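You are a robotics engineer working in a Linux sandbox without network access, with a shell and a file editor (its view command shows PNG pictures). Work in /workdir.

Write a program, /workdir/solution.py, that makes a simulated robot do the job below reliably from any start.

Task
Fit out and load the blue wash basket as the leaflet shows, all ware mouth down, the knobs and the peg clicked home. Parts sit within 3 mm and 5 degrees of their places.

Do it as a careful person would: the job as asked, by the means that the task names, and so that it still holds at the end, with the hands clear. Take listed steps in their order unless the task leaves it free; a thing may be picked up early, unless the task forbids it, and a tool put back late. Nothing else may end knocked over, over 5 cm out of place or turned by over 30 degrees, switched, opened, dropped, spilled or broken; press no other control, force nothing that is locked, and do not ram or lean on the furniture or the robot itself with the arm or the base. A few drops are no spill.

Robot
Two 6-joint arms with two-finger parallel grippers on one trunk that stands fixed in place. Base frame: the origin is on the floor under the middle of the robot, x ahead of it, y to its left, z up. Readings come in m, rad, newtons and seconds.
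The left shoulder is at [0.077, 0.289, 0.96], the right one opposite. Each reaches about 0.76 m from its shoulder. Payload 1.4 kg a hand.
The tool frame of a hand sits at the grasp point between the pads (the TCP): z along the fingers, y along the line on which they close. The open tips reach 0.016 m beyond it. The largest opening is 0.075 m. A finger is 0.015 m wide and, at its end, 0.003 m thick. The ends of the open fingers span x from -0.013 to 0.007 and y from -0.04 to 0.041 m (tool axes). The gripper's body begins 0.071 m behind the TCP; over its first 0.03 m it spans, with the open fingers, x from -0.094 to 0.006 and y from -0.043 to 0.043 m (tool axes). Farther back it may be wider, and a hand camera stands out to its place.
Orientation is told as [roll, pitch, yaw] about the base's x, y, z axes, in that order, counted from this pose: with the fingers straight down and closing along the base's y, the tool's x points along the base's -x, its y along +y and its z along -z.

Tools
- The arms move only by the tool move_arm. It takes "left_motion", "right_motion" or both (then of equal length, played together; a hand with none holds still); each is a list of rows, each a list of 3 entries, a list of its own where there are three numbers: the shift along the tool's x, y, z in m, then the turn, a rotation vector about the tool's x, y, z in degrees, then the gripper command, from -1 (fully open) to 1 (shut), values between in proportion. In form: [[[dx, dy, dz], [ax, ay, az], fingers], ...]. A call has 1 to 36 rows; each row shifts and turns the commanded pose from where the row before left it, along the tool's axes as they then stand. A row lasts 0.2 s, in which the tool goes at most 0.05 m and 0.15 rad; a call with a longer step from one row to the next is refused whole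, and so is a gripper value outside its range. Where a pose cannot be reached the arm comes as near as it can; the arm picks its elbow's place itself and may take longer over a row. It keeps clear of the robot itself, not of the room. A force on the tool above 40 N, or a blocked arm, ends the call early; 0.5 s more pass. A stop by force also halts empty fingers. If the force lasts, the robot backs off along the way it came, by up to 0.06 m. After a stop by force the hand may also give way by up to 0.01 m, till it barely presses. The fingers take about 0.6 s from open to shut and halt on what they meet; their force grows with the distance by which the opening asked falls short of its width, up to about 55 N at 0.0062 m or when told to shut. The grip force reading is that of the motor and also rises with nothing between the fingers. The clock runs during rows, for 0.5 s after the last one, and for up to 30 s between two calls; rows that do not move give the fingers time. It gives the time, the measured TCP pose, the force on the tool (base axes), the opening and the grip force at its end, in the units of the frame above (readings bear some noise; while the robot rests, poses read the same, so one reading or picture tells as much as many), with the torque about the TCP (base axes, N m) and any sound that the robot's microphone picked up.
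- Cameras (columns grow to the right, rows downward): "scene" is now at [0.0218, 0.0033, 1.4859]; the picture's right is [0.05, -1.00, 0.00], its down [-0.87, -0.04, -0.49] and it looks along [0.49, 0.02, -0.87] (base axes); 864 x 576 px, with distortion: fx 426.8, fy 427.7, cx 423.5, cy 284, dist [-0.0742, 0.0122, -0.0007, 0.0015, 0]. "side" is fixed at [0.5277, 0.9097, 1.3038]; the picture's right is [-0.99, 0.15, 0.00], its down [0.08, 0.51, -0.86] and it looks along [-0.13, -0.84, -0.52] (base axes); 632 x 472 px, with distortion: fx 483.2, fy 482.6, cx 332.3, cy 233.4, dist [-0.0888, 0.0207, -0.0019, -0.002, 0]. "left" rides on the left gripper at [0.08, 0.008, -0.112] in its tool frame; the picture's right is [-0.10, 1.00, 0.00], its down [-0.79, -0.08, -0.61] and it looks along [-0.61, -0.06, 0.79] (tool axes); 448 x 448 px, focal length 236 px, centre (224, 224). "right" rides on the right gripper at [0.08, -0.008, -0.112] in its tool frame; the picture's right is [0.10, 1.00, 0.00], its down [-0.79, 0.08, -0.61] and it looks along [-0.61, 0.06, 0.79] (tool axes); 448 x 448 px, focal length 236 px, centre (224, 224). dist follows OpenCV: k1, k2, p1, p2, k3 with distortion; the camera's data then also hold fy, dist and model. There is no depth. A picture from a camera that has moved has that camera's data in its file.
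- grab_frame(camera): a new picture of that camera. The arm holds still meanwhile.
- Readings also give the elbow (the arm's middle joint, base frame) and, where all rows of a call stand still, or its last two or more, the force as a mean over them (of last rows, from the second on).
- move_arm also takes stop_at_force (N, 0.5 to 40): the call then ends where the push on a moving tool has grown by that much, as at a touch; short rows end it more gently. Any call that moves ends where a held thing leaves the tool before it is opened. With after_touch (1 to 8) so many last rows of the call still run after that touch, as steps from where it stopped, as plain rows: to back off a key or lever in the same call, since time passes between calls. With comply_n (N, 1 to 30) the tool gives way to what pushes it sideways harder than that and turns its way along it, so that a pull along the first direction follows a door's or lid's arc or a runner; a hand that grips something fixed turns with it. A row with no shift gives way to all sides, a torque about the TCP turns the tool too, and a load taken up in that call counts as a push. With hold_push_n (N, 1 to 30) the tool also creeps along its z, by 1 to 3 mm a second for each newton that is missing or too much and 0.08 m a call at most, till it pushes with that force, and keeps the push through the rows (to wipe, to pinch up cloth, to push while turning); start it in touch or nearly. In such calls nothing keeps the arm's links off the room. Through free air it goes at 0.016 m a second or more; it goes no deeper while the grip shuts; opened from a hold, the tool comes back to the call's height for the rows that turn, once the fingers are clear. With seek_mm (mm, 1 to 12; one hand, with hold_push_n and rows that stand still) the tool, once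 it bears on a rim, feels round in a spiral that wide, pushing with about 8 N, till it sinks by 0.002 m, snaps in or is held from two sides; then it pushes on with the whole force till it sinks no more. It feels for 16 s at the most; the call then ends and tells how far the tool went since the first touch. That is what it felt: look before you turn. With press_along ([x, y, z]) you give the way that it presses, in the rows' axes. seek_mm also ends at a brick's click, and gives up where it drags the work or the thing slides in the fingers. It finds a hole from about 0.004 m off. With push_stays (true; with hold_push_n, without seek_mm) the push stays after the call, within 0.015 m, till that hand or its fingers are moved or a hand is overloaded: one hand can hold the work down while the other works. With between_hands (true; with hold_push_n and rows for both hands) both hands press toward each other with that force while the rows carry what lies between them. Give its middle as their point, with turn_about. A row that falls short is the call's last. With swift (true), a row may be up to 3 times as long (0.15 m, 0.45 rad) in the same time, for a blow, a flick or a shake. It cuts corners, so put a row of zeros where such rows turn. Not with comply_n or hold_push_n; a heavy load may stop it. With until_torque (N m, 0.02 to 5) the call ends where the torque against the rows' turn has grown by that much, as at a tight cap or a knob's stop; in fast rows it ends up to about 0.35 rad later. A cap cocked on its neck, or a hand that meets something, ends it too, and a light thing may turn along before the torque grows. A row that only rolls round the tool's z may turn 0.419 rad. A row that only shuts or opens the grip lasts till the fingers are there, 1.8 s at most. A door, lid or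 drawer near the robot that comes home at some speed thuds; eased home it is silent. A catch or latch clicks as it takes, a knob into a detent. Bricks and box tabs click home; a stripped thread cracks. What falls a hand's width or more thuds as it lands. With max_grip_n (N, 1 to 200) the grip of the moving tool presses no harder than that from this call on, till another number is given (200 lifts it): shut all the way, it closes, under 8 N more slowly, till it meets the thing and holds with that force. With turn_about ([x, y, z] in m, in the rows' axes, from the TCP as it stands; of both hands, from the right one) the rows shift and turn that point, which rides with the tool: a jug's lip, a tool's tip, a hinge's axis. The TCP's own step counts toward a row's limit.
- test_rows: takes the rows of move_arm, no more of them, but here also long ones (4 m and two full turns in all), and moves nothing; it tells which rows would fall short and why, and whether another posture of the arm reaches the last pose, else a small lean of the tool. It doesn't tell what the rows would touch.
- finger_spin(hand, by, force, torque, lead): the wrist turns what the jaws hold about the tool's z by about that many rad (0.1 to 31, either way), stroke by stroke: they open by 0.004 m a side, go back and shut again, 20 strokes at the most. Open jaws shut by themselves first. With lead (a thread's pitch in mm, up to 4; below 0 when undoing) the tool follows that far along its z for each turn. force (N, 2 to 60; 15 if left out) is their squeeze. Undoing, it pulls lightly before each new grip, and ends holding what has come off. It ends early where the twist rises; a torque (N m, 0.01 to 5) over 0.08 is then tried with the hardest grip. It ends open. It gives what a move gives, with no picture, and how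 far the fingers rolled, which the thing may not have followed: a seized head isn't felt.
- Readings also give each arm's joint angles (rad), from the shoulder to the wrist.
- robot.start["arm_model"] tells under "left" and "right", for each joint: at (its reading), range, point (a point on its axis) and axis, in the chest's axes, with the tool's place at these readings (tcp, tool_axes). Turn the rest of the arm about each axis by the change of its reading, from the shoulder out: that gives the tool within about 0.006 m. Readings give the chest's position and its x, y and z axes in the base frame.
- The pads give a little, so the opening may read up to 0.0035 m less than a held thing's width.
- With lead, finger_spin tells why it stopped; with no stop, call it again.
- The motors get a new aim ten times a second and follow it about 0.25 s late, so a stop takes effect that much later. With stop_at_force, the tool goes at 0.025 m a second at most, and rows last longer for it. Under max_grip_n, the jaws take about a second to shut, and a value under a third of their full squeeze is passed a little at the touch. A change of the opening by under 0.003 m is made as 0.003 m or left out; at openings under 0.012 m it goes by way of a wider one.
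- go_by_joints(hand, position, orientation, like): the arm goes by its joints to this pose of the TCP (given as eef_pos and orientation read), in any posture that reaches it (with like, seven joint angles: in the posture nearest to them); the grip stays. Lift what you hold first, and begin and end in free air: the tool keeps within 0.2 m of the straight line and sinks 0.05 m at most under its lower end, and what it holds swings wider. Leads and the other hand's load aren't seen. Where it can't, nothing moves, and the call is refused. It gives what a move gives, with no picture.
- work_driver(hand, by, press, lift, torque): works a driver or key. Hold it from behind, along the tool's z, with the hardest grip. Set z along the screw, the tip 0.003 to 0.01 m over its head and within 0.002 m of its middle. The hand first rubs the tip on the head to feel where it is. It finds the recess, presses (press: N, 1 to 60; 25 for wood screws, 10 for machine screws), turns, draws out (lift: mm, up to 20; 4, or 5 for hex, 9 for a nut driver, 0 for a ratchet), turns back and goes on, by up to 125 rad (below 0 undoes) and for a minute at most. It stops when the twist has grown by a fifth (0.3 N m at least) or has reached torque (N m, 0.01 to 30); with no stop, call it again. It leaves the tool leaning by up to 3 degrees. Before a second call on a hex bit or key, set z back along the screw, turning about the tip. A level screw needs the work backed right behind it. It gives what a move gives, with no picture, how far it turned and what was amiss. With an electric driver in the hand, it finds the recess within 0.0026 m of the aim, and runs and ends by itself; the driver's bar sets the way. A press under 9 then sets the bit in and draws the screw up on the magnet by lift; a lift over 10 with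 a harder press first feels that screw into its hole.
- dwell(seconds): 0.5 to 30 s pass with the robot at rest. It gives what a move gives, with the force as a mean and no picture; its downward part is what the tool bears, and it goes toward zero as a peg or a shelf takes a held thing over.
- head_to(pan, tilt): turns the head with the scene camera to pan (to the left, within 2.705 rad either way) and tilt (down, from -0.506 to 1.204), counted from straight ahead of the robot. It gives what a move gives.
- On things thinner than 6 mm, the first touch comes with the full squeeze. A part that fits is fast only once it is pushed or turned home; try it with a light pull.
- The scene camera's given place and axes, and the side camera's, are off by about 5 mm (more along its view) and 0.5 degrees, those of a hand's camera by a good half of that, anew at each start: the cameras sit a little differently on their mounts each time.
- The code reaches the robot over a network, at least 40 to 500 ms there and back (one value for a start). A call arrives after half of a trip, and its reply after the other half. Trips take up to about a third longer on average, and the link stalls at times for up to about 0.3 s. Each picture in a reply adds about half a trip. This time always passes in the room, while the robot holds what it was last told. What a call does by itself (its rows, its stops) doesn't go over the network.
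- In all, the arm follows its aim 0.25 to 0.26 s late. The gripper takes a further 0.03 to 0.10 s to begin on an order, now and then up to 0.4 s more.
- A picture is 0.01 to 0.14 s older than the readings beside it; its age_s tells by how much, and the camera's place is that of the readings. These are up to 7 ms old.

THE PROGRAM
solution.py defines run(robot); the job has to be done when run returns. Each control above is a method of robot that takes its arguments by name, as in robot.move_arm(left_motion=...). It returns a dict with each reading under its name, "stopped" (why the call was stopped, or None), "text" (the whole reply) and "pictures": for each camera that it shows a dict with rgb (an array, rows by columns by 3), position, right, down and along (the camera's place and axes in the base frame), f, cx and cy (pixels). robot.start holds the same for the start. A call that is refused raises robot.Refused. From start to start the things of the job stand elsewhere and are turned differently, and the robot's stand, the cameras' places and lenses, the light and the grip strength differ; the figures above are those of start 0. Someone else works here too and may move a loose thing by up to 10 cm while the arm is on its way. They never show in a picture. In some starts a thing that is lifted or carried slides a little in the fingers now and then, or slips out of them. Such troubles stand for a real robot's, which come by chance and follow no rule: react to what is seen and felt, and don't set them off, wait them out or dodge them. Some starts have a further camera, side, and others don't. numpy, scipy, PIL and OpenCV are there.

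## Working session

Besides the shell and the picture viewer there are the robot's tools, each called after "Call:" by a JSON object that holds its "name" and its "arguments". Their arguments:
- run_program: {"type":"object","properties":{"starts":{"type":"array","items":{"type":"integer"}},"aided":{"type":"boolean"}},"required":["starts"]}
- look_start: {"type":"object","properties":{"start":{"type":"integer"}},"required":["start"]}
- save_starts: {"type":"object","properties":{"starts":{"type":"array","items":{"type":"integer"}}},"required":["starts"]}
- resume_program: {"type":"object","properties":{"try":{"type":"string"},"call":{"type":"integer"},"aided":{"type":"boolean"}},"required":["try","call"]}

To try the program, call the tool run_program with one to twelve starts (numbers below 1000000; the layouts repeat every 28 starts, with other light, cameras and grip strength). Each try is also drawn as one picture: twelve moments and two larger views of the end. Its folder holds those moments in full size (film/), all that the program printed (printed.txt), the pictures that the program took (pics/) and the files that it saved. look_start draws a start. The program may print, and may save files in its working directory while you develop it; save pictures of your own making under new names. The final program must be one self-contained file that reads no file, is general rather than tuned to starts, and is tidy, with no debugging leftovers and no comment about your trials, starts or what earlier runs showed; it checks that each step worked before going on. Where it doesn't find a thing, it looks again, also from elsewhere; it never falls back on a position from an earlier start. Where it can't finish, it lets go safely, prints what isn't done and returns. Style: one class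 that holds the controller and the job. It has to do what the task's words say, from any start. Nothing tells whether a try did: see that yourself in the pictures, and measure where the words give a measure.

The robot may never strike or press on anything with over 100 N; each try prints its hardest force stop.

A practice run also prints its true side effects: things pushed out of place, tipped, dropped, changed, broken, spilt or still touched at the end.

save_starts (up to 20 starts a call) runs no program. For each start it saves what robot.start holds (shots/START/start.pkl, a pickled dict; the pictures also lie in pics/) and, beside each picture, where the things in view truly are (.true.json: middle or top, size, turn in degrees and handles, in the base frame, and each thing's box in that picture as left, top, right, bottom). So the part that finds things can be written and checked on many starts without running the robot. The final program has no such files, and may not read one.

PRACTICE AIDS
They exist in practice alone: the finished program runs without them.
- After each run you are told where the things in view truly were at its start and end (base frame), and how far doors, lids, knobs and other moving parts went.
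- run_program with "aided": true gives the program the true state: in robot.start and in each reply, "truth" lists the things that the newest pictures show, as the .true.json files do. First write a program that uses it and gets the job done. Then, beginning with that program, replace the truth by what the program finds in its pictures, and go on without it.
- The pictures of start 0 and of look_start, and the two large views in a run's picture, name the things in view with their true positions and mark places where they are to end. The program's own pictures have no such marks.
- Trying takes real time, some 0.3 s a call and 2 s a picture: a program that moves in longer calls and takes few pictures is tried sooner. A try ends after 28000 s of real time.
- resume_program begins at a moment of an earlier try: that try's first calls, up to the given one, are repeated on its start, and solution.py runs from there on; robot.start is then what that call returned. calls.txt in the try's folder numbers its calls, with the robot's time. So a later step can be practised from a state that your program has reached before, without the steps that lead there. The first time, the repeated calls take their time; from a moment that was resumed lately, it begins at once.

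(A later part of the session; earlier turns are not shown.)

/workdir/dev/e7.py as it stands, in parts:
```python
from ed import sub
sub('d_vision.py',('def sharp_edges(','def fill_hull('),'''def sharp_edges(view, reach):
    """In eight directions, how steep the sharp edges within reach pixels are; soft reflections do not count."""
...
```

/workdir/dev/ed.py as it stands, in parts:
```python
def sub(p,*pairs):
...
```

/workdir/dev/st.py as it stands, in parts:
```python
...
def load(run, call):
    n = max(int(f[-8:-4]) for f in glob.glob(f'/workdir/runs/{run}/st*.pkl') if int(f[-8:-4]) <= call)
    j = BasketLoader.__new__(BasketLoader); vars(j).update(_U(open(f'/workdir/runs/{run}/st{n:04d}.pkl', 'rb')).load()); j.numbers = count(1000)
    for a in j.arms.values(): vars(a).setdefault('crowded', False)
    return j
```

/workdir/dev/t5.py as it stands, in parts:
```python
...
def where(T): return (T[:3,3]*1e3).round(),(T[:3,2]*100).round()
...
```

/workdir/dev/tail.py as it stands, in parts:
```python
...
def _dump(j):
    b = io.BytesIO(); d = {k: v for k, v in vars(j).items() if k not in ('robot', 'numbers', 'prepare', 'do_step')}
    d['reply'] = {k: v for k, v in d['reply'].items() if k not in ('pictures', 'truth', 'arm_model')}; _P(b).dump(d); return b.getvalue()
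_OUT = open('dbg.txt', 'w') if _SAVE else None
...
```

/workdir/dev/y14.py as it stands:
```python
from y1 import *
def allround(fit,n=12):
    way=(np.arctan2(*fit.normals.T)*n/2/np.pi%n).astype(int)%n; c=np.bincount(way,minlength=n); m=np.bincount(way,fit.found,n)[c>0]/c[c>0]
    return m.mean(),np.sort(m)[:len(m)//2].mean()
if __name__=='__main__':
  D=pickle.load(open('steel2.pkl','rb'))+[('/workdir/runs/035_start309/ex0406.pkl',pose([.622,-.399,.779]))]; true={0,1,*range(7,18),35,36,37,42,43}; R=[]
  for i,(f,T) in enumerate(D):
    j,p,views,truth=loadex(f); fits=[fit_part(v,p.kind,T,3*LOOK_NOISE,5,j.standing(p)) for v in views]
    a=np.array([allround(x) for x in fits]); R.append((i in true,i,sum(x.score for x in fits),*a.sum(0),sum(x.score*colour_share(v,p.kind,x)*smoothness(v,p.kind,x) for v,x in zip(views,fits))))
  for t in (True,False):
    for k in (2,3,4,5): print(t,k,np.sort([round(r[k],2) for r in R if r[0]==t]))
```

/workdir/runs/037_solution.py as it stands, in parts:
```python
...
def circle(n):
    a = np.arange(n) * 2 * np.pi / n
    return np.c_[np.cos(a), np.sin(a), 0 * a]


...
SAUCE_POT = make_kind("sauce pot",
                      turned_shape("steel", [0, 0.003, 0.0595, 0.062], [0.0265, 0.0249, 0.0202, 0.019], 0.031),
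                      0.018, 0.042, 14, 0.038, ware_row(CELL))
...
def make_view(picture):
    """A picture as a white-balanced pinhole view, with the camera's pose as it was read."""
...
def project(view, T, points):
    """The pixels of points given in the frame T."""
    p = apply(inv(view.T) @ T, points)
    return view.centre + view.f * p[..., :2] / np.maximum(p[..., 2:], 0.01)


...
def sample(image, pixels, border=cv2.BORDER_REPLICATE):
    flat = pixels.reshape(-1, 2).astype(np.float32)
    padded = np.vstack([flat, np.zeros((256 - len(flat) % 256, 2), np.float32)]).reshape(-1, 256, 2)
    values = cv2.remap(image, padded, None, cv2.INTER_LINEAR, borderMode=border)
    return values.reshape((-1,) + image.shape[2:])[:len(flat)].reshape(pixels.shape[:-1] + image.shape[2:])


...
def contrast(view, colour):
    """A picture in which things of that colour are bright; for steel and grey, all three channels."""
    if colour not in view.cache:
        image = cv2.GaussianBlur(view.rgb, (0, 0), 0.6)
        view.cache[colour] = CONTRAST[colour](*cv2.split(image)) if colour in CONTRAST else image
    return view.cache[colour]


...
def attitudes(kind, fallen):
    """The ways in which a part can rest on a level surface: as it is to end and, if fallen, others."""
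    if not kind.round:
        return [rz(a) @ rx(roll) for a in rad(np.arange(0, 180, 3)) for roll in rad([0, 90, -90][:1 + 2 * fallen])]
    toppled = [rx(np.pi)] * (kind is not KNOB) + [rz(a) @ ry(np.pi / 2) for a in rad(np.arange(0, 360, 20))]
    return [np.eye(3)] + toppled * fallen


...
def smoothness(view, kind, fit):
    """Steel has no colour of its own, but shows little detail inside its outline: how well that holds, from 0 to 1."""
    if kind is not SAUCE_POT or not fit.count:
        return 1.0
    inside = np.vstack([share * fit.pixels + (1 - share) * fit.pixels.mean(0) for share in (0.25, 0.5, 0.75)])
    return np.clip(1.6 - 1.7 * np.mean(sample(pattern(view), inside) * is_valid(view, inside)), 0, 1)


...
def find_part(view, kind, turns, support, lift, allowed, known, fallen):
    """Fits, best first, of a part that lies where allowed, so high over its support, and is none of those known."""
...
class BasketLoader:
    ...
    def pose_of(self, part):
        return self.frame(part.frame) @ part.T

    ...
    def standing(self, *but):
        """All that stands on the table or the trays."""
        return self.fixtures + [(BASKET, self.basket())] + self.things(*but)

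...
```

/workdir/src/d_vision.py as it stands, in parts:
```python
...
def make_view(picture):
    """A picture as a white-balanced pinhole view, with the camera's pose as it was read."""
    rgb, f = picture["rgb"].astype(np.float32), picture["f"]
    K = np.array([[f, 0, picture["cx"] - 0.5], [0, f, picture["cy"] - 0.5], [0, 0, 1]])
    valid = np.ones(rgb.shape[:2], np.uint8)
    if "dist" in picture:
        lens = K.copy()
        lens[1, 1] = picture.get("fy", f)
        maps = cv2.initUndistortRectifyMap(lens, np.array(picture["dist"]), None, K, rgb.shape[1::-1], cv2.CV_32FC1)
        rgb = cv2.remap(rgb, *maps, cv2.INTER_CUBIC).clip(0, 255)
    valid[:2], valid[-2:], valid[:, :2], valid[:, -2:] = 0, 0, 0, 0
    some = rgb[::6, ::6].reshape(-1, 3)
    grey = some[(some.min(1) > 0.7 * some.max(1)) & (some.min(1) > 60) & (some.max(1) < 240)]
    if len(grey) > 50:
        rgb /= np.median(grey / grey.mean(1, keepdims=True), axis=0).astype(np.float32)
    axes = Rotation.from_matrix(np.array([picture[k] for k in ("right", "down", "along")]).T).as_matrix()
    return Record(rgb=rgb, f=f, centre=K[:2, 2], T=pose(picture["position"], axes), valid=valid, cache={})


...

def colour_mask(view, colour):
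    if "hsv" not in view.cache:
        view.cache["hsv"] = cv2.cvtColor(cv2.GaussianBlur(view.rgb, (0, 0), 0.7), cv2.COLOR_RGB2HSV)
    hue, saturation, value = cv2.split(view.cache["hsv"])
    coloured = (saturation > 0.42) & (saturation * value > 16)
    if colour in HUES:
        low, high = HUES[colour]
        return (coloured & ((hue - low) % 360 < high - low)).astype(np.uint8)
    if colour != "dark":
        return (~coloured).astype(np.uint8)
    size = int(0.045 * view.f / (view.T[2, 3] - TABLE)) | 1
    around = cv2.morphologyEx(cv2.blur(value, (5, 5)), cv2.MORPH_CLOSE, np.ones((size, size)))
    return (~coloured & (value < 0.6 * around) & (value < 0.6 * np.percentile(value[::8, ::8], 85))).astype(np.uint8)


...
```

```bash
cd /workdir/dev; cat > z1.py <<'E'
from y14 import *
from multiprocessing import Pool
CASES=[('314',250),('314',273),('314',290),('316',81),('316',106),('316',341),('318',152),('318',236),('319',153),('319',232)]
def setup(run,call):
    L=pickle.load(open(f'/workdir/runs/037_start{run}/log.pkl','rb'))
    p=L[call][2]['pictures']['scene']; view=make_view(dict(p,rgb=cv2.imdecode(p['rgb'],1)))
    j=load(f'037_start{run}',call)
    lost=[q for q in j.parts if q.kind is SAUCE_POT and not q.examined]
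    for q in lost: j.parts.remove(q)
    return j,view,[j.pose_of(q)[:3,3] for q in lost]
def one(c):
    j,view,lost=setup(*c); t=time.time()
    fits=find_part(view,SAUCE_POT,attitudes(SAUCE_POT,True),j.support,0,j.on_table,j.standing(),True)
    s=f'{c} lost {np.round(np.array(lost)*1e3)} t{time.time()-t:.0f}\n'
    im=(255*(view.rgb.clip(0,255)/255)**.75).astype(np.uint8); im=cv2.resize(im,None,fx=1.5,fy=1.5)
    for k,f in enumerate(fits[:8]):
        s+='   %d %s ax%s rank %.2f sc %.2f all %.2f %.2f sm %.2f n%d\n'%(k,(f.T[:3,3]*1e3).round(),f.T[:3,2].round(1),f.rank,f.score,*allround(f),smoothness(view,SAUCE_POT,f),len(f.found))
        for p in f.pixels: cv2.circle(im,tuple((p*1.5).astype(int)),1,(255,0,255),-1)
        cv2.putText(im,str(k),tuple((f.pixels.mean(0)*1.5).astype(int)),0,.6,(255,255,0),2)
    cv2.imwrite(f'/workdir/v/z{c[0]}_{c[1]}.png',im[...,::-1])
    return s
if __name__=='__main__':
    for r in Pool(2).imap(one,CASES): print(r,end='',flush=True)
E
export OMP_NUM_THREADS=1; time python3 z1.py
```

```text
('314', 250) lost [[509.  22. 779.]] t6
   0 [472. -74. 774.] ax[ 0.8 -0.6 -0. ] rank 0.59 sc 0.85 all 0.86 0.77 sm 0.83 n48
   1 [710. 142. 770.] ax[0.2 1.  0. ] rank 0.27 sc 0.38 all 0.33 0.15 sm 1.00 n46
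   2 [486. 683. 767.] ax[-0.5  0.9  0. ] rank 0.25 sc 0.36 all 0.44 0.17 sm 1.00 n51
('314', 273) lost [[ 483. -160.  779.]] t6
   0 [589. -10. 766.] ax[-0.1  1.   0. ] rank 0.34 sc 0.47 all 0.57 0.21 sm 1.00 n47
   1 [586. -11. 767.] ax[-0.2 -1.   0. ] rank 0.27 sc 0.41 all 0.36 0.14 sm 1.00 n48
('314', 290) lost [[606. -42. 830.]] t5
   0 [476. 680. 767.] ax[0.6 0.8 0. ] rank 0.31 sc 0.46 all 0.43 0.18 sm 1.00 n59
   1 [482. 253. 767.] ax[1.  0.1 0. ] rank 0.28 sc 0.40 all 0.36 0.19 sm 1.00 n46
   2 [476. 679. 772.] ax[ 0. -0.  1.] rank 0.26 sc 0.38 all 0.37 0.17 sm 1.00 n54
   3 [635. -13. 766.] ax[ 0.  1. -0.] rank 0.26 sc 0.36 all 0.36 0.15 sm 1.00 n45
   4 [498. 688. 767.] ax[-0.7  0.7  0. ] rank 0.23 sc 0.33 all 0.30 0.08 sm 1.00 n52
('316', 81) lost [[526.  28. 779.]] t5
   0 [489. -52. 779.] ax[-0. -0.  1.] rank 0.71 sc 0.93 all 0.93 0.86 sm 0.51 n60
   1 [494. -52. 775.] ax[ 1.  -0.1 -0. ] rank 0.44 sc 0.66 all 0.52 0.24 sm 0.55 n53
   2 [481. -54. 779.] ax[ 0.  0. -1.] rank 0.39 sc 0.59 all 0.62 0.40 sm 1.00 n59
   3 [490. -51. 775.] ax[-1. -0.  0.] rank 0.38 sc 0.61 all 0.51 0.18 sm 0.74 n54
   4 [780. 318. 767.] ax[-0.1  1.   0. ] rank 0.37 sc 0.63 all 0.67 0.42 sm 0.60 n47
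   5 [360. -24. 767.] ax[1.  0.1 0. ] rank 0.33 sc 0.58 all 0.40 0.16 sm 1.00 n52
   6 [785. 318. 768.] ax[ 0.2 -1.  -0. ] rank 0.32 sc 0.52 all 0.51 0.30 sm 0.75 n47
   7 [ 406. -256.  767.] ax[-1.  -0.1  0. ] rank 0.31 sc 0.57 all 0.49 0.19 sm 0.74 n56
('316', 106) lost [[506.  34. 779.]] t5
   0 [780. 318. 767.] ax[-0.1  1.   0. ] rank 0.38 sc 0.62 all 0.67 0.41 sm 0.58 n47
   1 [360. -24. 767.] ax[ 1.   0.1 -0. ] rank 0.37 sc 0.62 all 0.46 0.23 sm 1.00 n55
   2 [ 620. -212.  776.] ax[ 0.4  0.9 -0. ] rank 0.31 sc 0.58 all 0.68 0.26 sm 1.00 n18
   3 [ 406. -256.  767.] ax[-1.  -0.1  0. ] rank 0.31 sc 0.57 all 0.50 0.19 sm 0.74 n56
   4 [785. 318. 768.] ax[ 0.2 -1.  -0. ] rank 0.31 sc 0.51 all 0.52 0.33 sm 0.72 n47
   5 [ 620. -200.  779.] ax[0. 0. 1.] rank 0.30 sc 0.57 all 0.51 0.19 sm 1.00 n27
   6 [ 410. -256.  767.] ax[ 1.  -0.1  0. ] rank 0.30 sc 0.56 all 0.49 0.23 sm 0.71 n57
   7 [344. -30. 767.] ax[-0.1  1.  -0. ] rank 0.30 sc 0.55 all 0.48 0.10 sm 1.00 n39
('316', 341) lost [[495. 101. 779.]] t5
   0 [421. 115. 774.] ax[ 0.5 -0.8 -0. ] rank 0.54 sc 0.81 all 0.84 0.71 sm 1.00 n53
   1 [421. 116. 775.] ax[-0.5  0.9 -0. ] rank 0.42 sc 0.62 all 0.64 0.46 sm 1.00 n52
   2 [487. 115. 779.] ax[ 0.  0. -1.] rank 0.30 sc 0.58 all 0.55 0.31 sm 0.55 n47
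   3 [361. -24. 767.] ax[1.  0.1 0. ] rank 0.30 sc 0.53 all 0.50 0.26 sm 1.00 n42
   4 [344. -31. 766.] ax[-0.1  1.  -0. ] rank 0.30 sc 0.56 all 0.45 0.16 sm 1.00 n41
   5 [493. 106. 775.] ax[ 1.  -0.1  0. ] rank 0.29 sc 0.52 all 0.62 0.48 sm 0.82 n51
   6 [ 638. -239.  774.] ax[ 0.1 -1.  -0. ] rank 0.29 sc 0.55 all 0.47 0.16 sm 1.00 n47
   7 [399. 328. 780.] ax[ 0. -0. -1.] rank 0.28 sc 0.53 all 0.48 0.19 sm 0.82 n62
('318', 152) lost [[482.  60. 779.]] t6
   0 [508. -34. 766.] ax[ 0.2 -1.   0. ] rank 0.62 sc 0.84 all 0.82 0.72 sm 1.00 n37
   1 [507. -32. 767.] ax[-0.1  1.   0. ] rank 0.53 sc 0.72 all 0.71 0.56 sm 1.00 n41
   2 [ 313. -260.  775.] ax[ 1.  -0.1  0. ] rank 0.40 sc 0.65 all 0.61 0.35 sm 0.89 n53
   3 [ 310. -259.  774.] ax[-1.  -0.1 -0. ] rank 0.38 sc 0.59 all 0.61 0.31 sm 0.85 n56
   4 [ 250. -213.  767.] ax[-0.1  1.   0. ] rank 0.35 sc 0.54 all 0.37 0.18 sm 1.00 n58
   5 [ 250. -439.  766.] ax[-0.1  1.   0. ] rank 0.28 sc 0.47 all 0.34 0.07 sm 1.00 n64
   6 [562.  -7. 765.] ax[-0. -1.  0.] rank 0.27 sc 0.44 all 0.42 0.16 sm 1.00 n47
   7 [ 304. -276.  771.] ax[ 0. -0. -1.] rank 0.23 sc 0.37 all 0.33 0.16 sm 1.00 n52
('318', 236) lost [[421. 156. 779.]] t5
   0 [318. 552. 774.] ax[-1.   0.2 -0. ] rank 0.43 sc 0.75 all 0.73 0.52 sm 0.32 n52
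   1 [ 250. -192.  767.] ax[-0.1 -1.  -0. ] rank 0.39 sc 0.62 all 0.44 0.14 sm 1.00 n46
   2 [ 310. -261.  774.] ax[-1.  -0.1  0. ] rank 0.38 sc 0.61 all 0.63 0.31 sm 0.84 n56
   3 [ 313. -260.  775.] ax[ 1.  -0.1  0. ] rank 0.38 sc 0.64 all 0.59 0.32 sm 0.91 n53
   4 [694. 328. 768.] ax[-0.1  1.   0. ] rank 0.37 sc 0.64 all 0.59 0.20 sm 0.45 n47
   5 [ 249. -187.  767.] ax[-0.1  1.   0. ] rank 0.36 sc 0.60 all 0.49 0.21 sm 1.00 n47
   6 [ 250. -257.  767.] ax[-0.1 -1.  -0. ] rank 0.30 sc 0.51 all 0.41 0.08 sm 1.00 n58
   7 [ 249. -441.  766.] ax[-0.1  1.  -0. ] rank 0.29 sc 0.48 all 0.41 0.11 sm 1.00 n64
('319', 153) lost [[ 633. -342.  779.]] t5
   0 [ 394. -380.  766.] ax[-1.  -0.1  0. ] rank 0.52 sc 0.80 all 0.83 0.69 sm 0.95 n44
   1 [ 401. -380.  767.] ax[ 1.  -0.1  0. ] rank 0.37 sc 0.61 all 0.47 0.18 sm 0.96 n46
   2 [756. 163. 766.] ax[-0.1  1.   0. ] rank 0.37 sc 0.62 all 0.55 0.18 sm 0.52 n45
   3 [ 335. -286.  767.] ax[-0.1 -1.   0. ] rank 0.35 sc 0.59 all 0.48 0.22 sm 1.00 n57
   4 [ 626. -364.  775.] ax[ 0.1 -1.  -0. ] rank 0.32 sc 0.55 all 0.46 0.13 sm 1.00 n41
   5 [ 334. -379.  767.] ax[-0.1  1.   0. ] rank 0.31 sc 0.55 all 0.38 0.13 sm 1.00 n57
   6 [769. 165. 766.] ax[ 0.1 -1.  -0. ] rank 0.30 sc 0.51 all 0.54 0.20 sm 0.72 n46
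   7 [772. 157. 767.] ax[ 0.9 -0.4 -0. ] rank 0.29 sc 0.52 all 0.60 0.40 sm 0.83 n48
('319', 232) lost [[ 387. -375.  770.]] t6
   0 [ 394. -380.  766.] ax[-1.  -0.1  0. ] rank 0.47 sc 0.73 all 0.73 0.57 sm 0.93 n45
   1 [ 400. -380.  768.] ax[ 1.  -0.1  0. ] rank 0.39 sc 0.65 all 0.53 0.26 sm 0.92 n46
   2 [757. 162. 766.] ax[-0.1  1.   0. ] rank 0.39 sc 0.63 all 0.56 0.20 sm 0.50 n45
   3 [ 627. -363.  775.] ax[ 0.1 -1.  -0. ] rank 0.35 sc 0.56 all 0.48 0.15 sm 1.00 n46
   4 [772. 161. 767.] ax[ 0.1 -1.  -0. ] rank 0.35 sc 0.56 all 0.52 0.21 sm 0.78 n45
   5 [770. 157. 768.] ax[ 0.9 -0.4  0. ] rank 0.31 sc 0.54 all 0.63 0.44 sm 0.81 n48
   6 [769. 164. 766.] ax[-0.9  0.4  0. ] rank 0.31 sc 0.53 all 0.56 0.31 sm 0.61 n45
   7 [ 334. -379.  767.] ax[-0.1  1.   0. ] rank 0.29 sc 0.53 all 0.31 0.06 sm 1.00 n56
real	0m30.087s
user	0m53.649s
sys	0m3.612s
```

```bash
cd /workdir/v; python3 -c "
import cv2,numpy as np
ims=[cv2.imread(f'z{n}.png')[120:760,150:1250] for n in ('314_273','316_106','318_236','319_153')]
cv2.imwrite('a.png',cv2.resize(np.vstack([np.hstack(ims[:2]),np.hstack(ims[2:])]),None,fx=.8,fy=.8,interpolation=cv2.INTER_AREA))"
```

```text
(no output)
```

View /workdir/v/a.png

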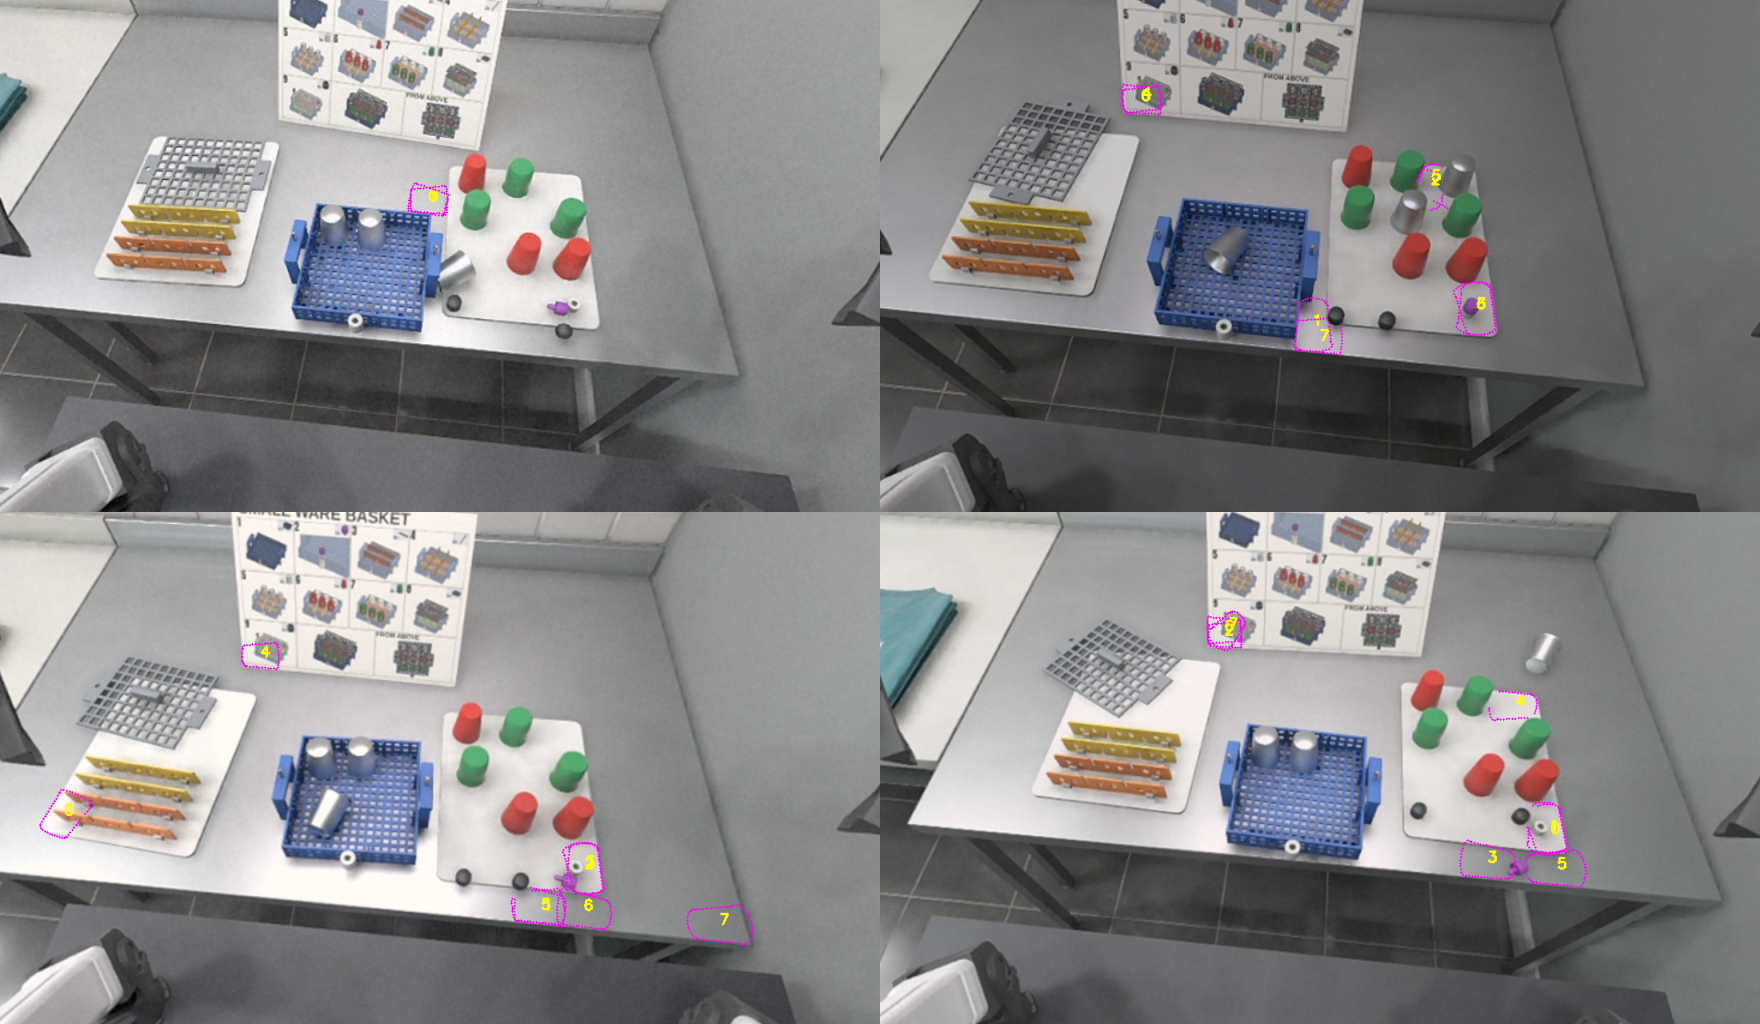

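```bash
cd /workdir/dev; cat > z2.py <<'E'
from z1 import *
REF={('314',273):250,('316',106):81,('318',236):152,('319',153):None,('316',341):106,('314',290):250,('318',152):None,('314',250):None}
def ref(run,call):
    L=pickle.load(open(f'/workdir/runs/037_start{run}/log.pkl','rb'))
    if call is None: call=[i for i in range(50) if 'scene' in (L[i][2].get('pictures') or {}) and L[i-1][1]=={'pan':.1,'tilt':1.0}][-1]
    p=L[call][2]['pictures']['scene']; return make_view(dict(p,rgb=cv2.imdecode(p['rgb'],1)))
def two(c):
    j,view,lost=setup(*c); e=ref(c[0],REF[c]); t=time.time()
    d=cv2.GaussianBlur(np.abs(contrast(view,'steel')-contrast(e,'steel')).max(2),(0,0),5)
    allowed=lambda pts: (sample(d,project(view,np.eye(4),pts))>15)
    fits=find_part(view,SAUCE_POT,attitudes(SAUCE_POT,True),j.support,0,allowed,j.standing(),True)
    s=f'{c} dT {np.abs(view.T-e.T).max():.5f} median d {np.median(d):.1f} t{time.time()-t:.0f}\n'
    im=(255*(view.rgb.clip(0,255)/255)**.75).astype(np.uint8); im[...,0]=np.where(d>15,255,im[...,0]); im=cv2.resize(im,None,fx=1.5,fy=1.5)
    for k,f in enumerate(fits[:5]):
        s+='   %d %s ax%s rank %.2f sc %.2f all %.2f %.2f sm %.2f n%d\n'%(k,(f.T[:3,3]*1e3).round(),f.T[:3,2].round(1),f.rank,f.score,*allround(f),smoothness(view,SAUCE_POT,f),len(f.found))
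        for p in f.pixels: cv2.circle(im,tuple((p*1.5).astype(int)),1,(0,255,255),-1)
        cv2.putText(im,str(k),tuple((f.pixels.mean(0)*1.5).astype(int)),0,.6,(255,255,0),2)
    cv2.imwrite(f'/workdir/v/z{c[0]}_{c[1]}.png',im[...,::-1])
    return s
if __name__=='__main__':
    for r in Pool(2).imap(two,list(REF)): print(r,end='',flush=True)
E
export OMP_NUM_THREADS=1; time python3 z2.py; cd /workdir/v; python3 -c "
import cv2,numpy as np
ims=[cv2.imread(f'z{n}.png')[120:760,150:1250] for n in ('314_273','316_106','318_236','319_153')]
cv2.imwrite('a.png',cv2.resize(np.vstack([np.hstack(ims[:2]),np.hstack(ims[2:])]),None,fx=.7,fy=.7,interpolation=cv2.INTER_AREA))"
```

```text
('314', 273) dT 0.00000 median d 2.8 t2
   0 [ 654. 1009.  766.] ax[ 0.1 -1.   0. ] rank 0.37 sc 0.65 all 0.65 0.43 sm 0.09 n54
   1 [ 650. 1014.  768.] ax[0.1 1.  0. ] rank 0.31 sc 0.59 all 0.54 0.33 sm 0.10 n59
   2 [394. -78. 779.] ax[-0.  0.  1.] rank 0.31 sc 0.56 all 0.60 0.41 sm 1.00 n48
   3 [385. -76. 774.] ax[-0.2  1.   0. ] rank 0.30 sc 0.55 all 0.47 0.25 sm 0.58 n51
   4 [382. -74. 774.] ax[ 0.1 -1.  -0. ] rank 0.29 sc 0.53 all 0.51 0.25 sm 0.59 n51
('316', 106) dT 0.00000 median d 1.2 t3
   0 [519. 778. 767.] ax[-0.5  0.9  0. ] rank 0.35 sc 0.57 all 0.61 0.30 sm 1.00 n56
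   1 [628. 889. 769.] ax[0.8 0.6 0. ] rank 0.33 sc 0.53 all 0.53 0.29 sm 0.79 n58
   2 [464. 712. 767.] ax[-0.8 -0.6 -0. ] rank 0.30 sc 0.50 all 0.46 0.24 sm 1.00 n56
   3 [601. 875. 772.] ax[-0.  0.  1.] rank 0.30 sc 0.46 all 0.53 0.29 sm 1.00 n56
   4 [664. 936. 767.] ax[0.3 1.  0. ] rank 0.28 sc 0.49 all 0.47 0.32 sm 0.34 n61
('318', 236) dT 0.00000 median d 2.2 t2
   0 [373. 158. 774.] ax[-1.   0.3 -0. ] rank 0.41 sc 0.74 all 0.68 0.53 sm 0.03 n48
   1 [ 467. -768.  767.] ax[-0.8  0.6  0. ] rank 0.33 sc 0.50 all 0.47 0.20 sm 1.00 n54
   2 [363. 776. 766.] ax[-1.  -0.3  0. ] rank 0.30 sc 0.57 all 0.49 0.23 sm 0.40 n53
   3 [484. -49. 767.] ax[-1.   0.1 -0. ] rank 0.27 sc 0.47 all 0.47 0.25 sm 0.75 n46
   4 [ 561. -230.  775.] ax[ 0.1 -1.   0. ] rank 0.26 sc 0.48 all 0.41 0.14 sm 1.00 n44
('319', 153) dT 0.00000 median d 1.6 t3
   0 [ 762. -439.  768.] ax[-0.9  0.5  0. ] rank 0.46 sc 0.70 all 0.77 0.58 sm 0.27 n54
   1 [ 759. -438.  771.] ax[-0. -0. -1.] rank 0.44 sc 0.61 all 0.62 0.31 sm 0.28 n51
   2 [391. 798. 767.] ax[-0.4  0.9  0. ] rank 0.38 sc 0.61 all 0.59 0.34 sm 0.53 n61
   3 [399. 807. 765.] ax[-0.6  0.8  0. ] rank 0.37 sc 0.61 all 0.56 0.29 sm 0.53 n58
   4 [625. 875. 767.] ax[-0.5 -0.9 -0. ] rank 0.36 sc 0.55 all 0.55 0.28 sm 1.00 n57
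('316', 341) dT 0.00000 median d 1.2 t2
   0 [421. 115. 774.] ax[ 0.5 -0.8 -0. ] rank 0.54 sc 0.81 all 0.84 0.71 sm 1.00 n53
   1 [421. 116. 775.] ax[-0.5  0.9 -0. ] rank 0.42 sc 0.62 all 0.64 0.46 sm 1.00 n52
   2 [507. 123. 775.] ax[ 0.1  1.  -0. ] rank 0.32 sc 0.60 all 0.62 0.43 sm 1.00 n30
   3 [487. 115. 779.] ax[ 0.  0. -1.] rank 0.31 sc 0.58 all 0.55 0.31 sm 0.55 n47
   4 [492. 115. 775.] ax[-1.   0.1  0. ] rank 0.29 sc 0.61 all 0.61 0.47 sm 0.62 n47
('314', 290) dT 0.00000 median d 2.8 t2
   0 [389. 902. 765.] ax[ 0.2 -1.  -0. ] rank 0.41 sc 0.61 all 0.64 0.45 sm 0.29 n33
   1 [ 651. 1004.  767.] ax[ 0.1  1.  -0. ] rank 0.40 sc 0.61 all 0.63 0.41 sm 0.15 n59
   2 [647. 911. 766.] ax[ 0.8  0.6 -0. ] rank 0.37 sc 0.60 all 0.55 0.35 sm 0.02 n53
   3 [437. 747. 766.] ax[-0.5  0.9  0. ] rank 0.37 sc 0.54 all 0.55 0.36 sm 0.47 n55
   4 [386. 877. 769.] ax[ 0.1  1.  -0. ] rank 0.36 sc 0.61 all 0.55 0.35 sm 0.62 n41
('318', 152) dT 0.00000 median d 2.2 t3
   0 [508. -34. 766.] ax[ 0.2 -1.   0. ] rank 0.63 sc 0.84 all 0.82 0.72 sm 1.00 n37
   1 [508. -32. 767.] ax[-0.2  1.   0. ] rank 0.52 sc 0.74 all 0.75 0.59 sm 0.99 n42
   2 [382. 835. 766.] ax[-0.6  0.8  0. ] rank 0.40 sc 0.63 all 0.57 0.27 sm 0.48 n58
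   3 [384. 838. 765.] ax[ 0.4 -0.9  0. ] rank 0.38 sc 0.55 all 0.42 0.18 sm 0.45 n60
   4 [398. 780. 766.] ax[ 1.  -0.2  0. ] rank 0.35 sc 0.56 all 0.52 0.41 sm 0.24 n54
('314', 250) dT 0.00000 median d 2.9 t3
   0 [471. -74. 774.] ax[ 0.8 -0.6 -0. ] rank 0.58 sc 0.85 all 0.85 0.76 sm 0.83 n48
   1 [506. 788. 766.] ax[0.8 0.6 0. ] rank 0.48 sc 0.68 all 0.64 0.43 sm 1.00 n58
   2 [467. -81. 780.] ax[-0. -0.  1.] rank 0.48 sc 0.71 all 0.71 0.56 sm 0.98 n55
   3 [467. -86. 774.] ax[ 1.  0. -0.] rank 0.41 sc 0.63 all 0.67 0.54 sm 0.89 n51
   4 [446. 736. 765.] ax[-0.8 -0.6  0. ] rank 0.37 sc 0.55 all 0.51 0.23 sm 1.00 n54
real	0m12.817s
user	0m19.597s
sys	0m3.835s
```

View /workdir/v/a.png

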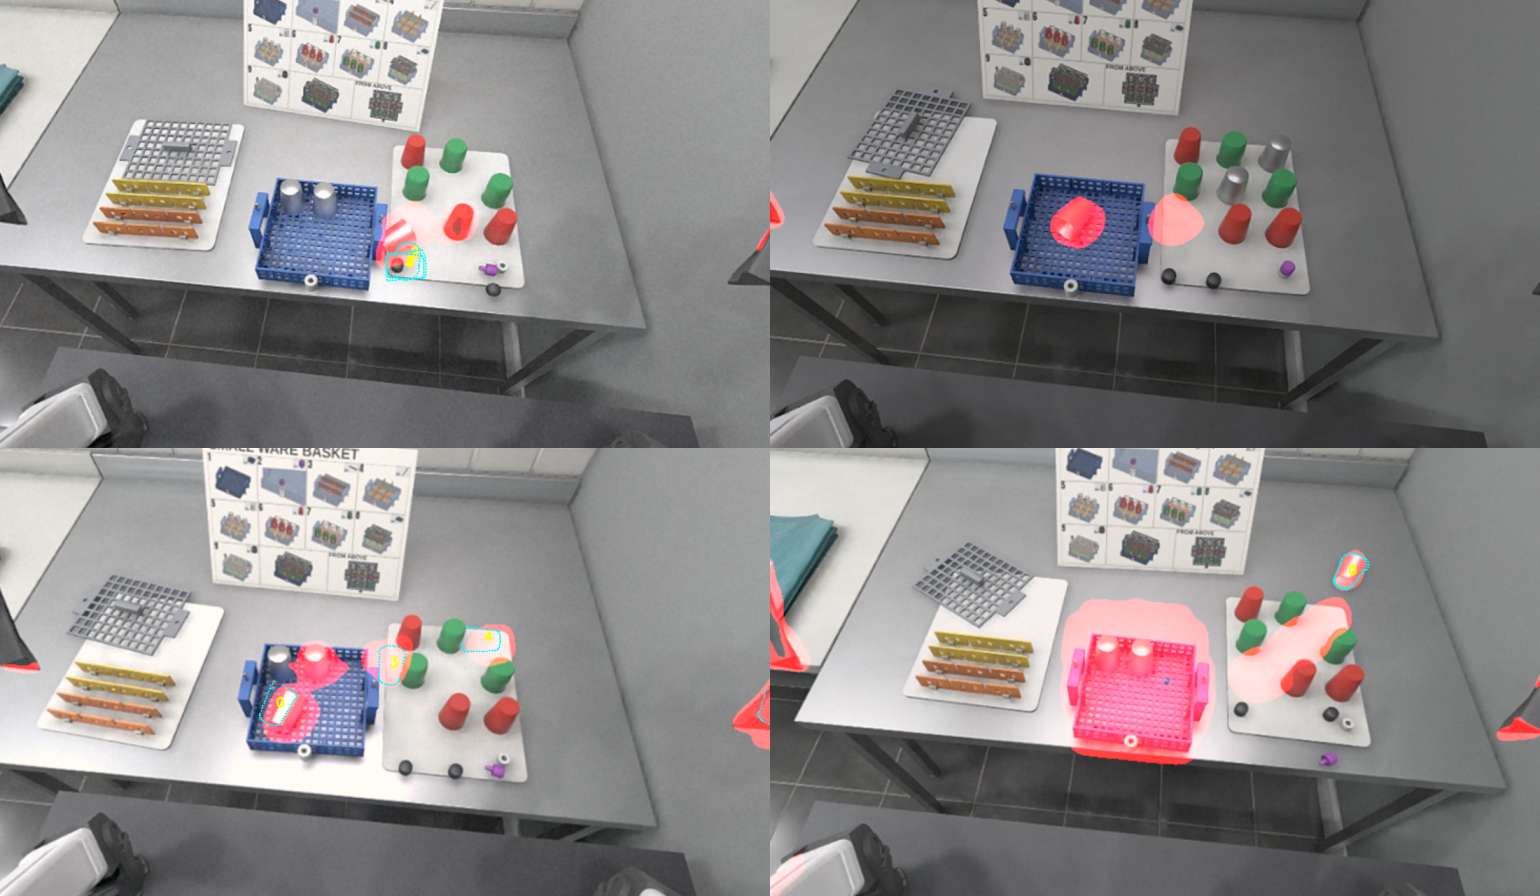

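```bash
cd /workdir/dev; cp -r ../src src_c12; cat > z_ed1.py <<'E'
from ed import sub
sub('d_vision.py','''valid=valid, cache={})''','''valid=valid, cache={}, changed=None)''',
'''def colour_mask(view, colour):
''','''def changes(view, earlier):
    """The view with what differs from an earlier one from the same place marked; that stands in for steel's colour."""
    difference = np.abs(contrast(view, "steel") - contrast(earlier, "steel")).max(2)
    changed = cv2.morphologyEx((difference > 14).astype(np.uint8), cv2.MORPH_CLOSE, np.ones((7, 7)))
    return Record(**{**vars(view), "changed": cv2.morphologyEx(changed, cv2.MORPH_OPEN, np.ones((7, 7)))})


def colour_mask(view, colour):
    if colour == "steel" and view.changed is not None:
        return view.changed
''')
E
cat ed.py; grep -n '"steel"' ../src/c_models.py; python3 z_ed1.py; sed -i 's/^    d=cv2.GaussianBlur.*/    view=changes(view,e); d=view.changed*100/; s/^    allowed=lambda.*/    allowed=j.on_table/' z2.py; export OMP_NUM_THREADS=1; time python3 z2.py; cd /workdir/v; python3 -c "
import cv2,numpy as np
ims=[cv2.imread(f'z{n}.png')[120:760,150:1250] for n in ('314_273','316_106','318_236','314_290')]
cv2.imwrite('a.png',cv2.resize(np.vstack([np.hstack(ims[:2]),np.hstack(ims[2:])]),None,fx=.7,fy=.7,interpolation=cv2.INTER_AREA))"
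```

```text
def sub(p,*pairs):
    p='/workdir/src/'+p; s=open(p).read()
    for a,b in zip(pairs[::2],pairs[1::2]):
        if isinstance(a,tuple):
            i=s.index(a[0]); k=s.index(a[1],i) if a[1] else len(s); s=s[:i]+b+s[k:]
        else:
            assert a in s,(p,a); s=s.replace(a,b)
    open(p,'w').write(s)
185:                      turned_shape("steel", [0, 0.003, 0.0595, 0.062], [0.0265, 0.0249, 0.0202, 0.019], 0.031),
('314', 273) dT 0.00000 median d 0.0 t2
   0 [428. -61. 774.] ax[ 0.8 -0.7 -0. ] rank 0.34 sc 0.73 all 0.72 0.47 sm 0.00 n38
   1 [445. -58. 767.] ax[ 0.4 -0.9 -0. ] rank 0.33 sc 0.66 all 0.74 0.57 sm 0.07 n39
   2 [449. -59. 766.] ax[ 1.   0.1 -0. ] rank 0.33 sc 0.65 all 0.63 0.36 sm 0.00 n48
   3 [431. -59. 766.] ax[-0.6  0.8 -0. ] rank 0.32 sc 0.66 all 0.53 0.19 sm 0.15 n39
   4 [445. -62. 771.] ax[0. 0. 1.] rank 0.31 sc 0.59 all 0.62 0.43 sm 0.00 n55
('316', 106) dT 0.00000 median d 0.0 t2
   0 [469. 112. 775.] ax[ 0.8 -0.6 -0. ] rank 0.51 sc 0.66 all 0.71 0.55 sm 1.00 n53
   1 [467. 113. 776.] ax[-0.8  0.6 -0. ] rank 0.49 sc 0.65 all 0.65 0.47 sm 0.90 n53
   2 [462.  94. 775.] ax[-0.8 -0.6  0. ] rank 0.40 sc 0.59 all 0.58 0.43 sm 0.72 n53
   3 [472.  99. 775.] ax[-0.6 -0.8 -0. ] rank 0.37 sc 0.59 all 0.57 0.36 sm 0.95 n53
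   4 [461. 102. 775.] ax[-1.   0.1 -0. ] rank 0.37 sc 0.59 all 0.59 0.44 sm 0.77 n55
('318', 236) dT 0.00000 median d 0.0 t1
   0 [371. 132. 774.] ax[-0.9  0.3  0. ] rank 0.52 sc 0.69 all 0.67 0.46 sm 0.29 n51
   1 [365. 137. 774.] ax[ 0.9 -0.3  0. ] rank 0.49 sc 0.67 all 0.73 0.59 sm 0.24 n52
   2 [355. 115. 774.] ax[-0.9  0.4  0. ] rank 0.41 sc 0.64 all 0.57 0.34 sm 0.10 n51
   3 [354. 112. 774.] ax[ 1.  -0.1  0. ] rank 0.38 sc 0.59 all 0.56 0.37 sm 0.08 n52
   4 [350. 130. 774.] ax[-0.1 -1.  -0. ] rank 0.35 sc 0.62 all 0.60 0.42 sm 0.14 n50
('319', 153) dT 0.00000 median d 0.0 t2
   0 [385.  63. 774.] ax[-0. -1. -0.] rank 0.50 sc 0.69 all 0.51 0.20 sm 0.00 n50
   1 [454.   4. 775.] ax[ 0.9 -0.4  0. ] rank 0.50 sc 0.69 all 0.72 0.55 sm 0.00 n30
   2 [448.  -9. 774.] ax[-0.9  0.3  0. ] rank 0.47 sc 0.67 all 0.71 0.59 sm 0.00 n38
   3 [408. -30. 774.] ax[-0.1 -1.  -0. ] rank 0.47 sc 0.65 all 0.75 0.50 sm 0.00 n51
   4 [389. -59. 775.] ax[-0.2 -1.   0. ] rank 0.46 sc 0.63 all 0.54 0.38 sm 0.00 n51
('316', 341) dT 0.00000 median d 0.0 t1
   0 [420. 115. 775.] ax[ 0.5 -0.8 -0. ] rank 0.65 sc 0.79 all 0.83 0.69 sm 1.00 n53
   1 [421. 116. 775.] ax[-0.5  0.9 -0. ] rank 0.50 sc 0.62 all 0.64 0.46 sm 1.00 n52
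   2 [420. 113. 775.] ax[0.1 1.  0. ] rank 0.45 sc 0.61 all 0.69 0.58 sm 1.00 n53
   3 [489.  99. 775.] ax[-0.9  0.4  0. ] rank 0.43 sc 0.58 all 0.65 0.49 sm 0.82 n53
   4 [503.  99. 774.] ax[-0.2 -1.  -0. ] rank 0.43 sc 0.60 all 0.52 0.27 sm 1.00 n45
('314', 290) dT 0.00000 median d 0.0 t1
   0 [444. -57. 766.] ax[ 0.8 -0.6  0. ] rank 0.38 sc 0.71 all 0.63 0.38 sm 0.00 n38
   1 [431. -59. 766.] ax[-0.6  0.8 -0. ] rank 0.33 sc 0.65 all 0.60 0.42 sm 0.06 n37
   2 [449. -59. 766.] ax[ 1.   0.1 -0. ] rank 0.31 sc 0.61 all 0.58 0.33 sm 0.00 n49
   3 [422. -62. 779.] ax[ 0. -0. -1.] rank 0.31 sc 0.64 all 0.67 0.53 sm 0.09 n44
   4 [440. -62. 779.] ax[0. 0. 1.] rank 0.30 sc 0.57 all 0.58 0.44 sm 0.00 n54
('318', 152) dT 0.00000 median d 0.0 t2
   0 [508. -34. 766.] ax[ 0.2 -1.   0. ] rank 0.72 sc 0.84 all 0.82 0.72 sm 1.00 n37
   1 [508. -32. 767.] ax[-0.2  1.   0. ] rank 0.60 sc 0.74 all 0.75 0.59 sm 0.99 n42
   2 [432.  33. 775.] ax[-0. -1.  0.] rank 0.57 sc 0.81 all 0.76 0.48 sm 0.00 n38
   3 [426. 134. 775.] ax[ 1. -0.  0.] rank 0.50 sc 0.70 all 0.66 0.39 sm 0.00 n37
   4 [365. 119. 774.] ax[ 1. -0.  0.] rank 0.50 sc 0.71 all 0.66 0.49 sm 0.00 n51
('314', 250) dT 0.00000 median d 0.0 t2
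   0 [471. -74. 774.] ax[ 0.8 -0.6 -0. ] rank 0.61 sc 0.85 all 0.85 0.76 sm 0.83 n48
   1 [419. 122. 775.] ax[ 0.1  1.  -0. ] rank 0.52 sc 0.72 all 0.59 0.33 sm 0.00 n51
   2 [459.  74. 774.] ax[-0.8 -0.5  0. ] rank 0.52 sc 0.70 all 0.72 0.59 sm 0.00 n35
   3 [404. 128. 775.] ax[0.8 0.6 0. ] rank 0.49 sc 0.68 all 0.72 0.55 sm 0.00 n52
   4 [375.  58. 774.] ax[-0.2 -1.   0. ] rank 0.48 sc 0.67 all 0.52 0.31 sm 0.00 n36
real	0m9.285s
user	0m15.084s
sys	0m2.301s
```

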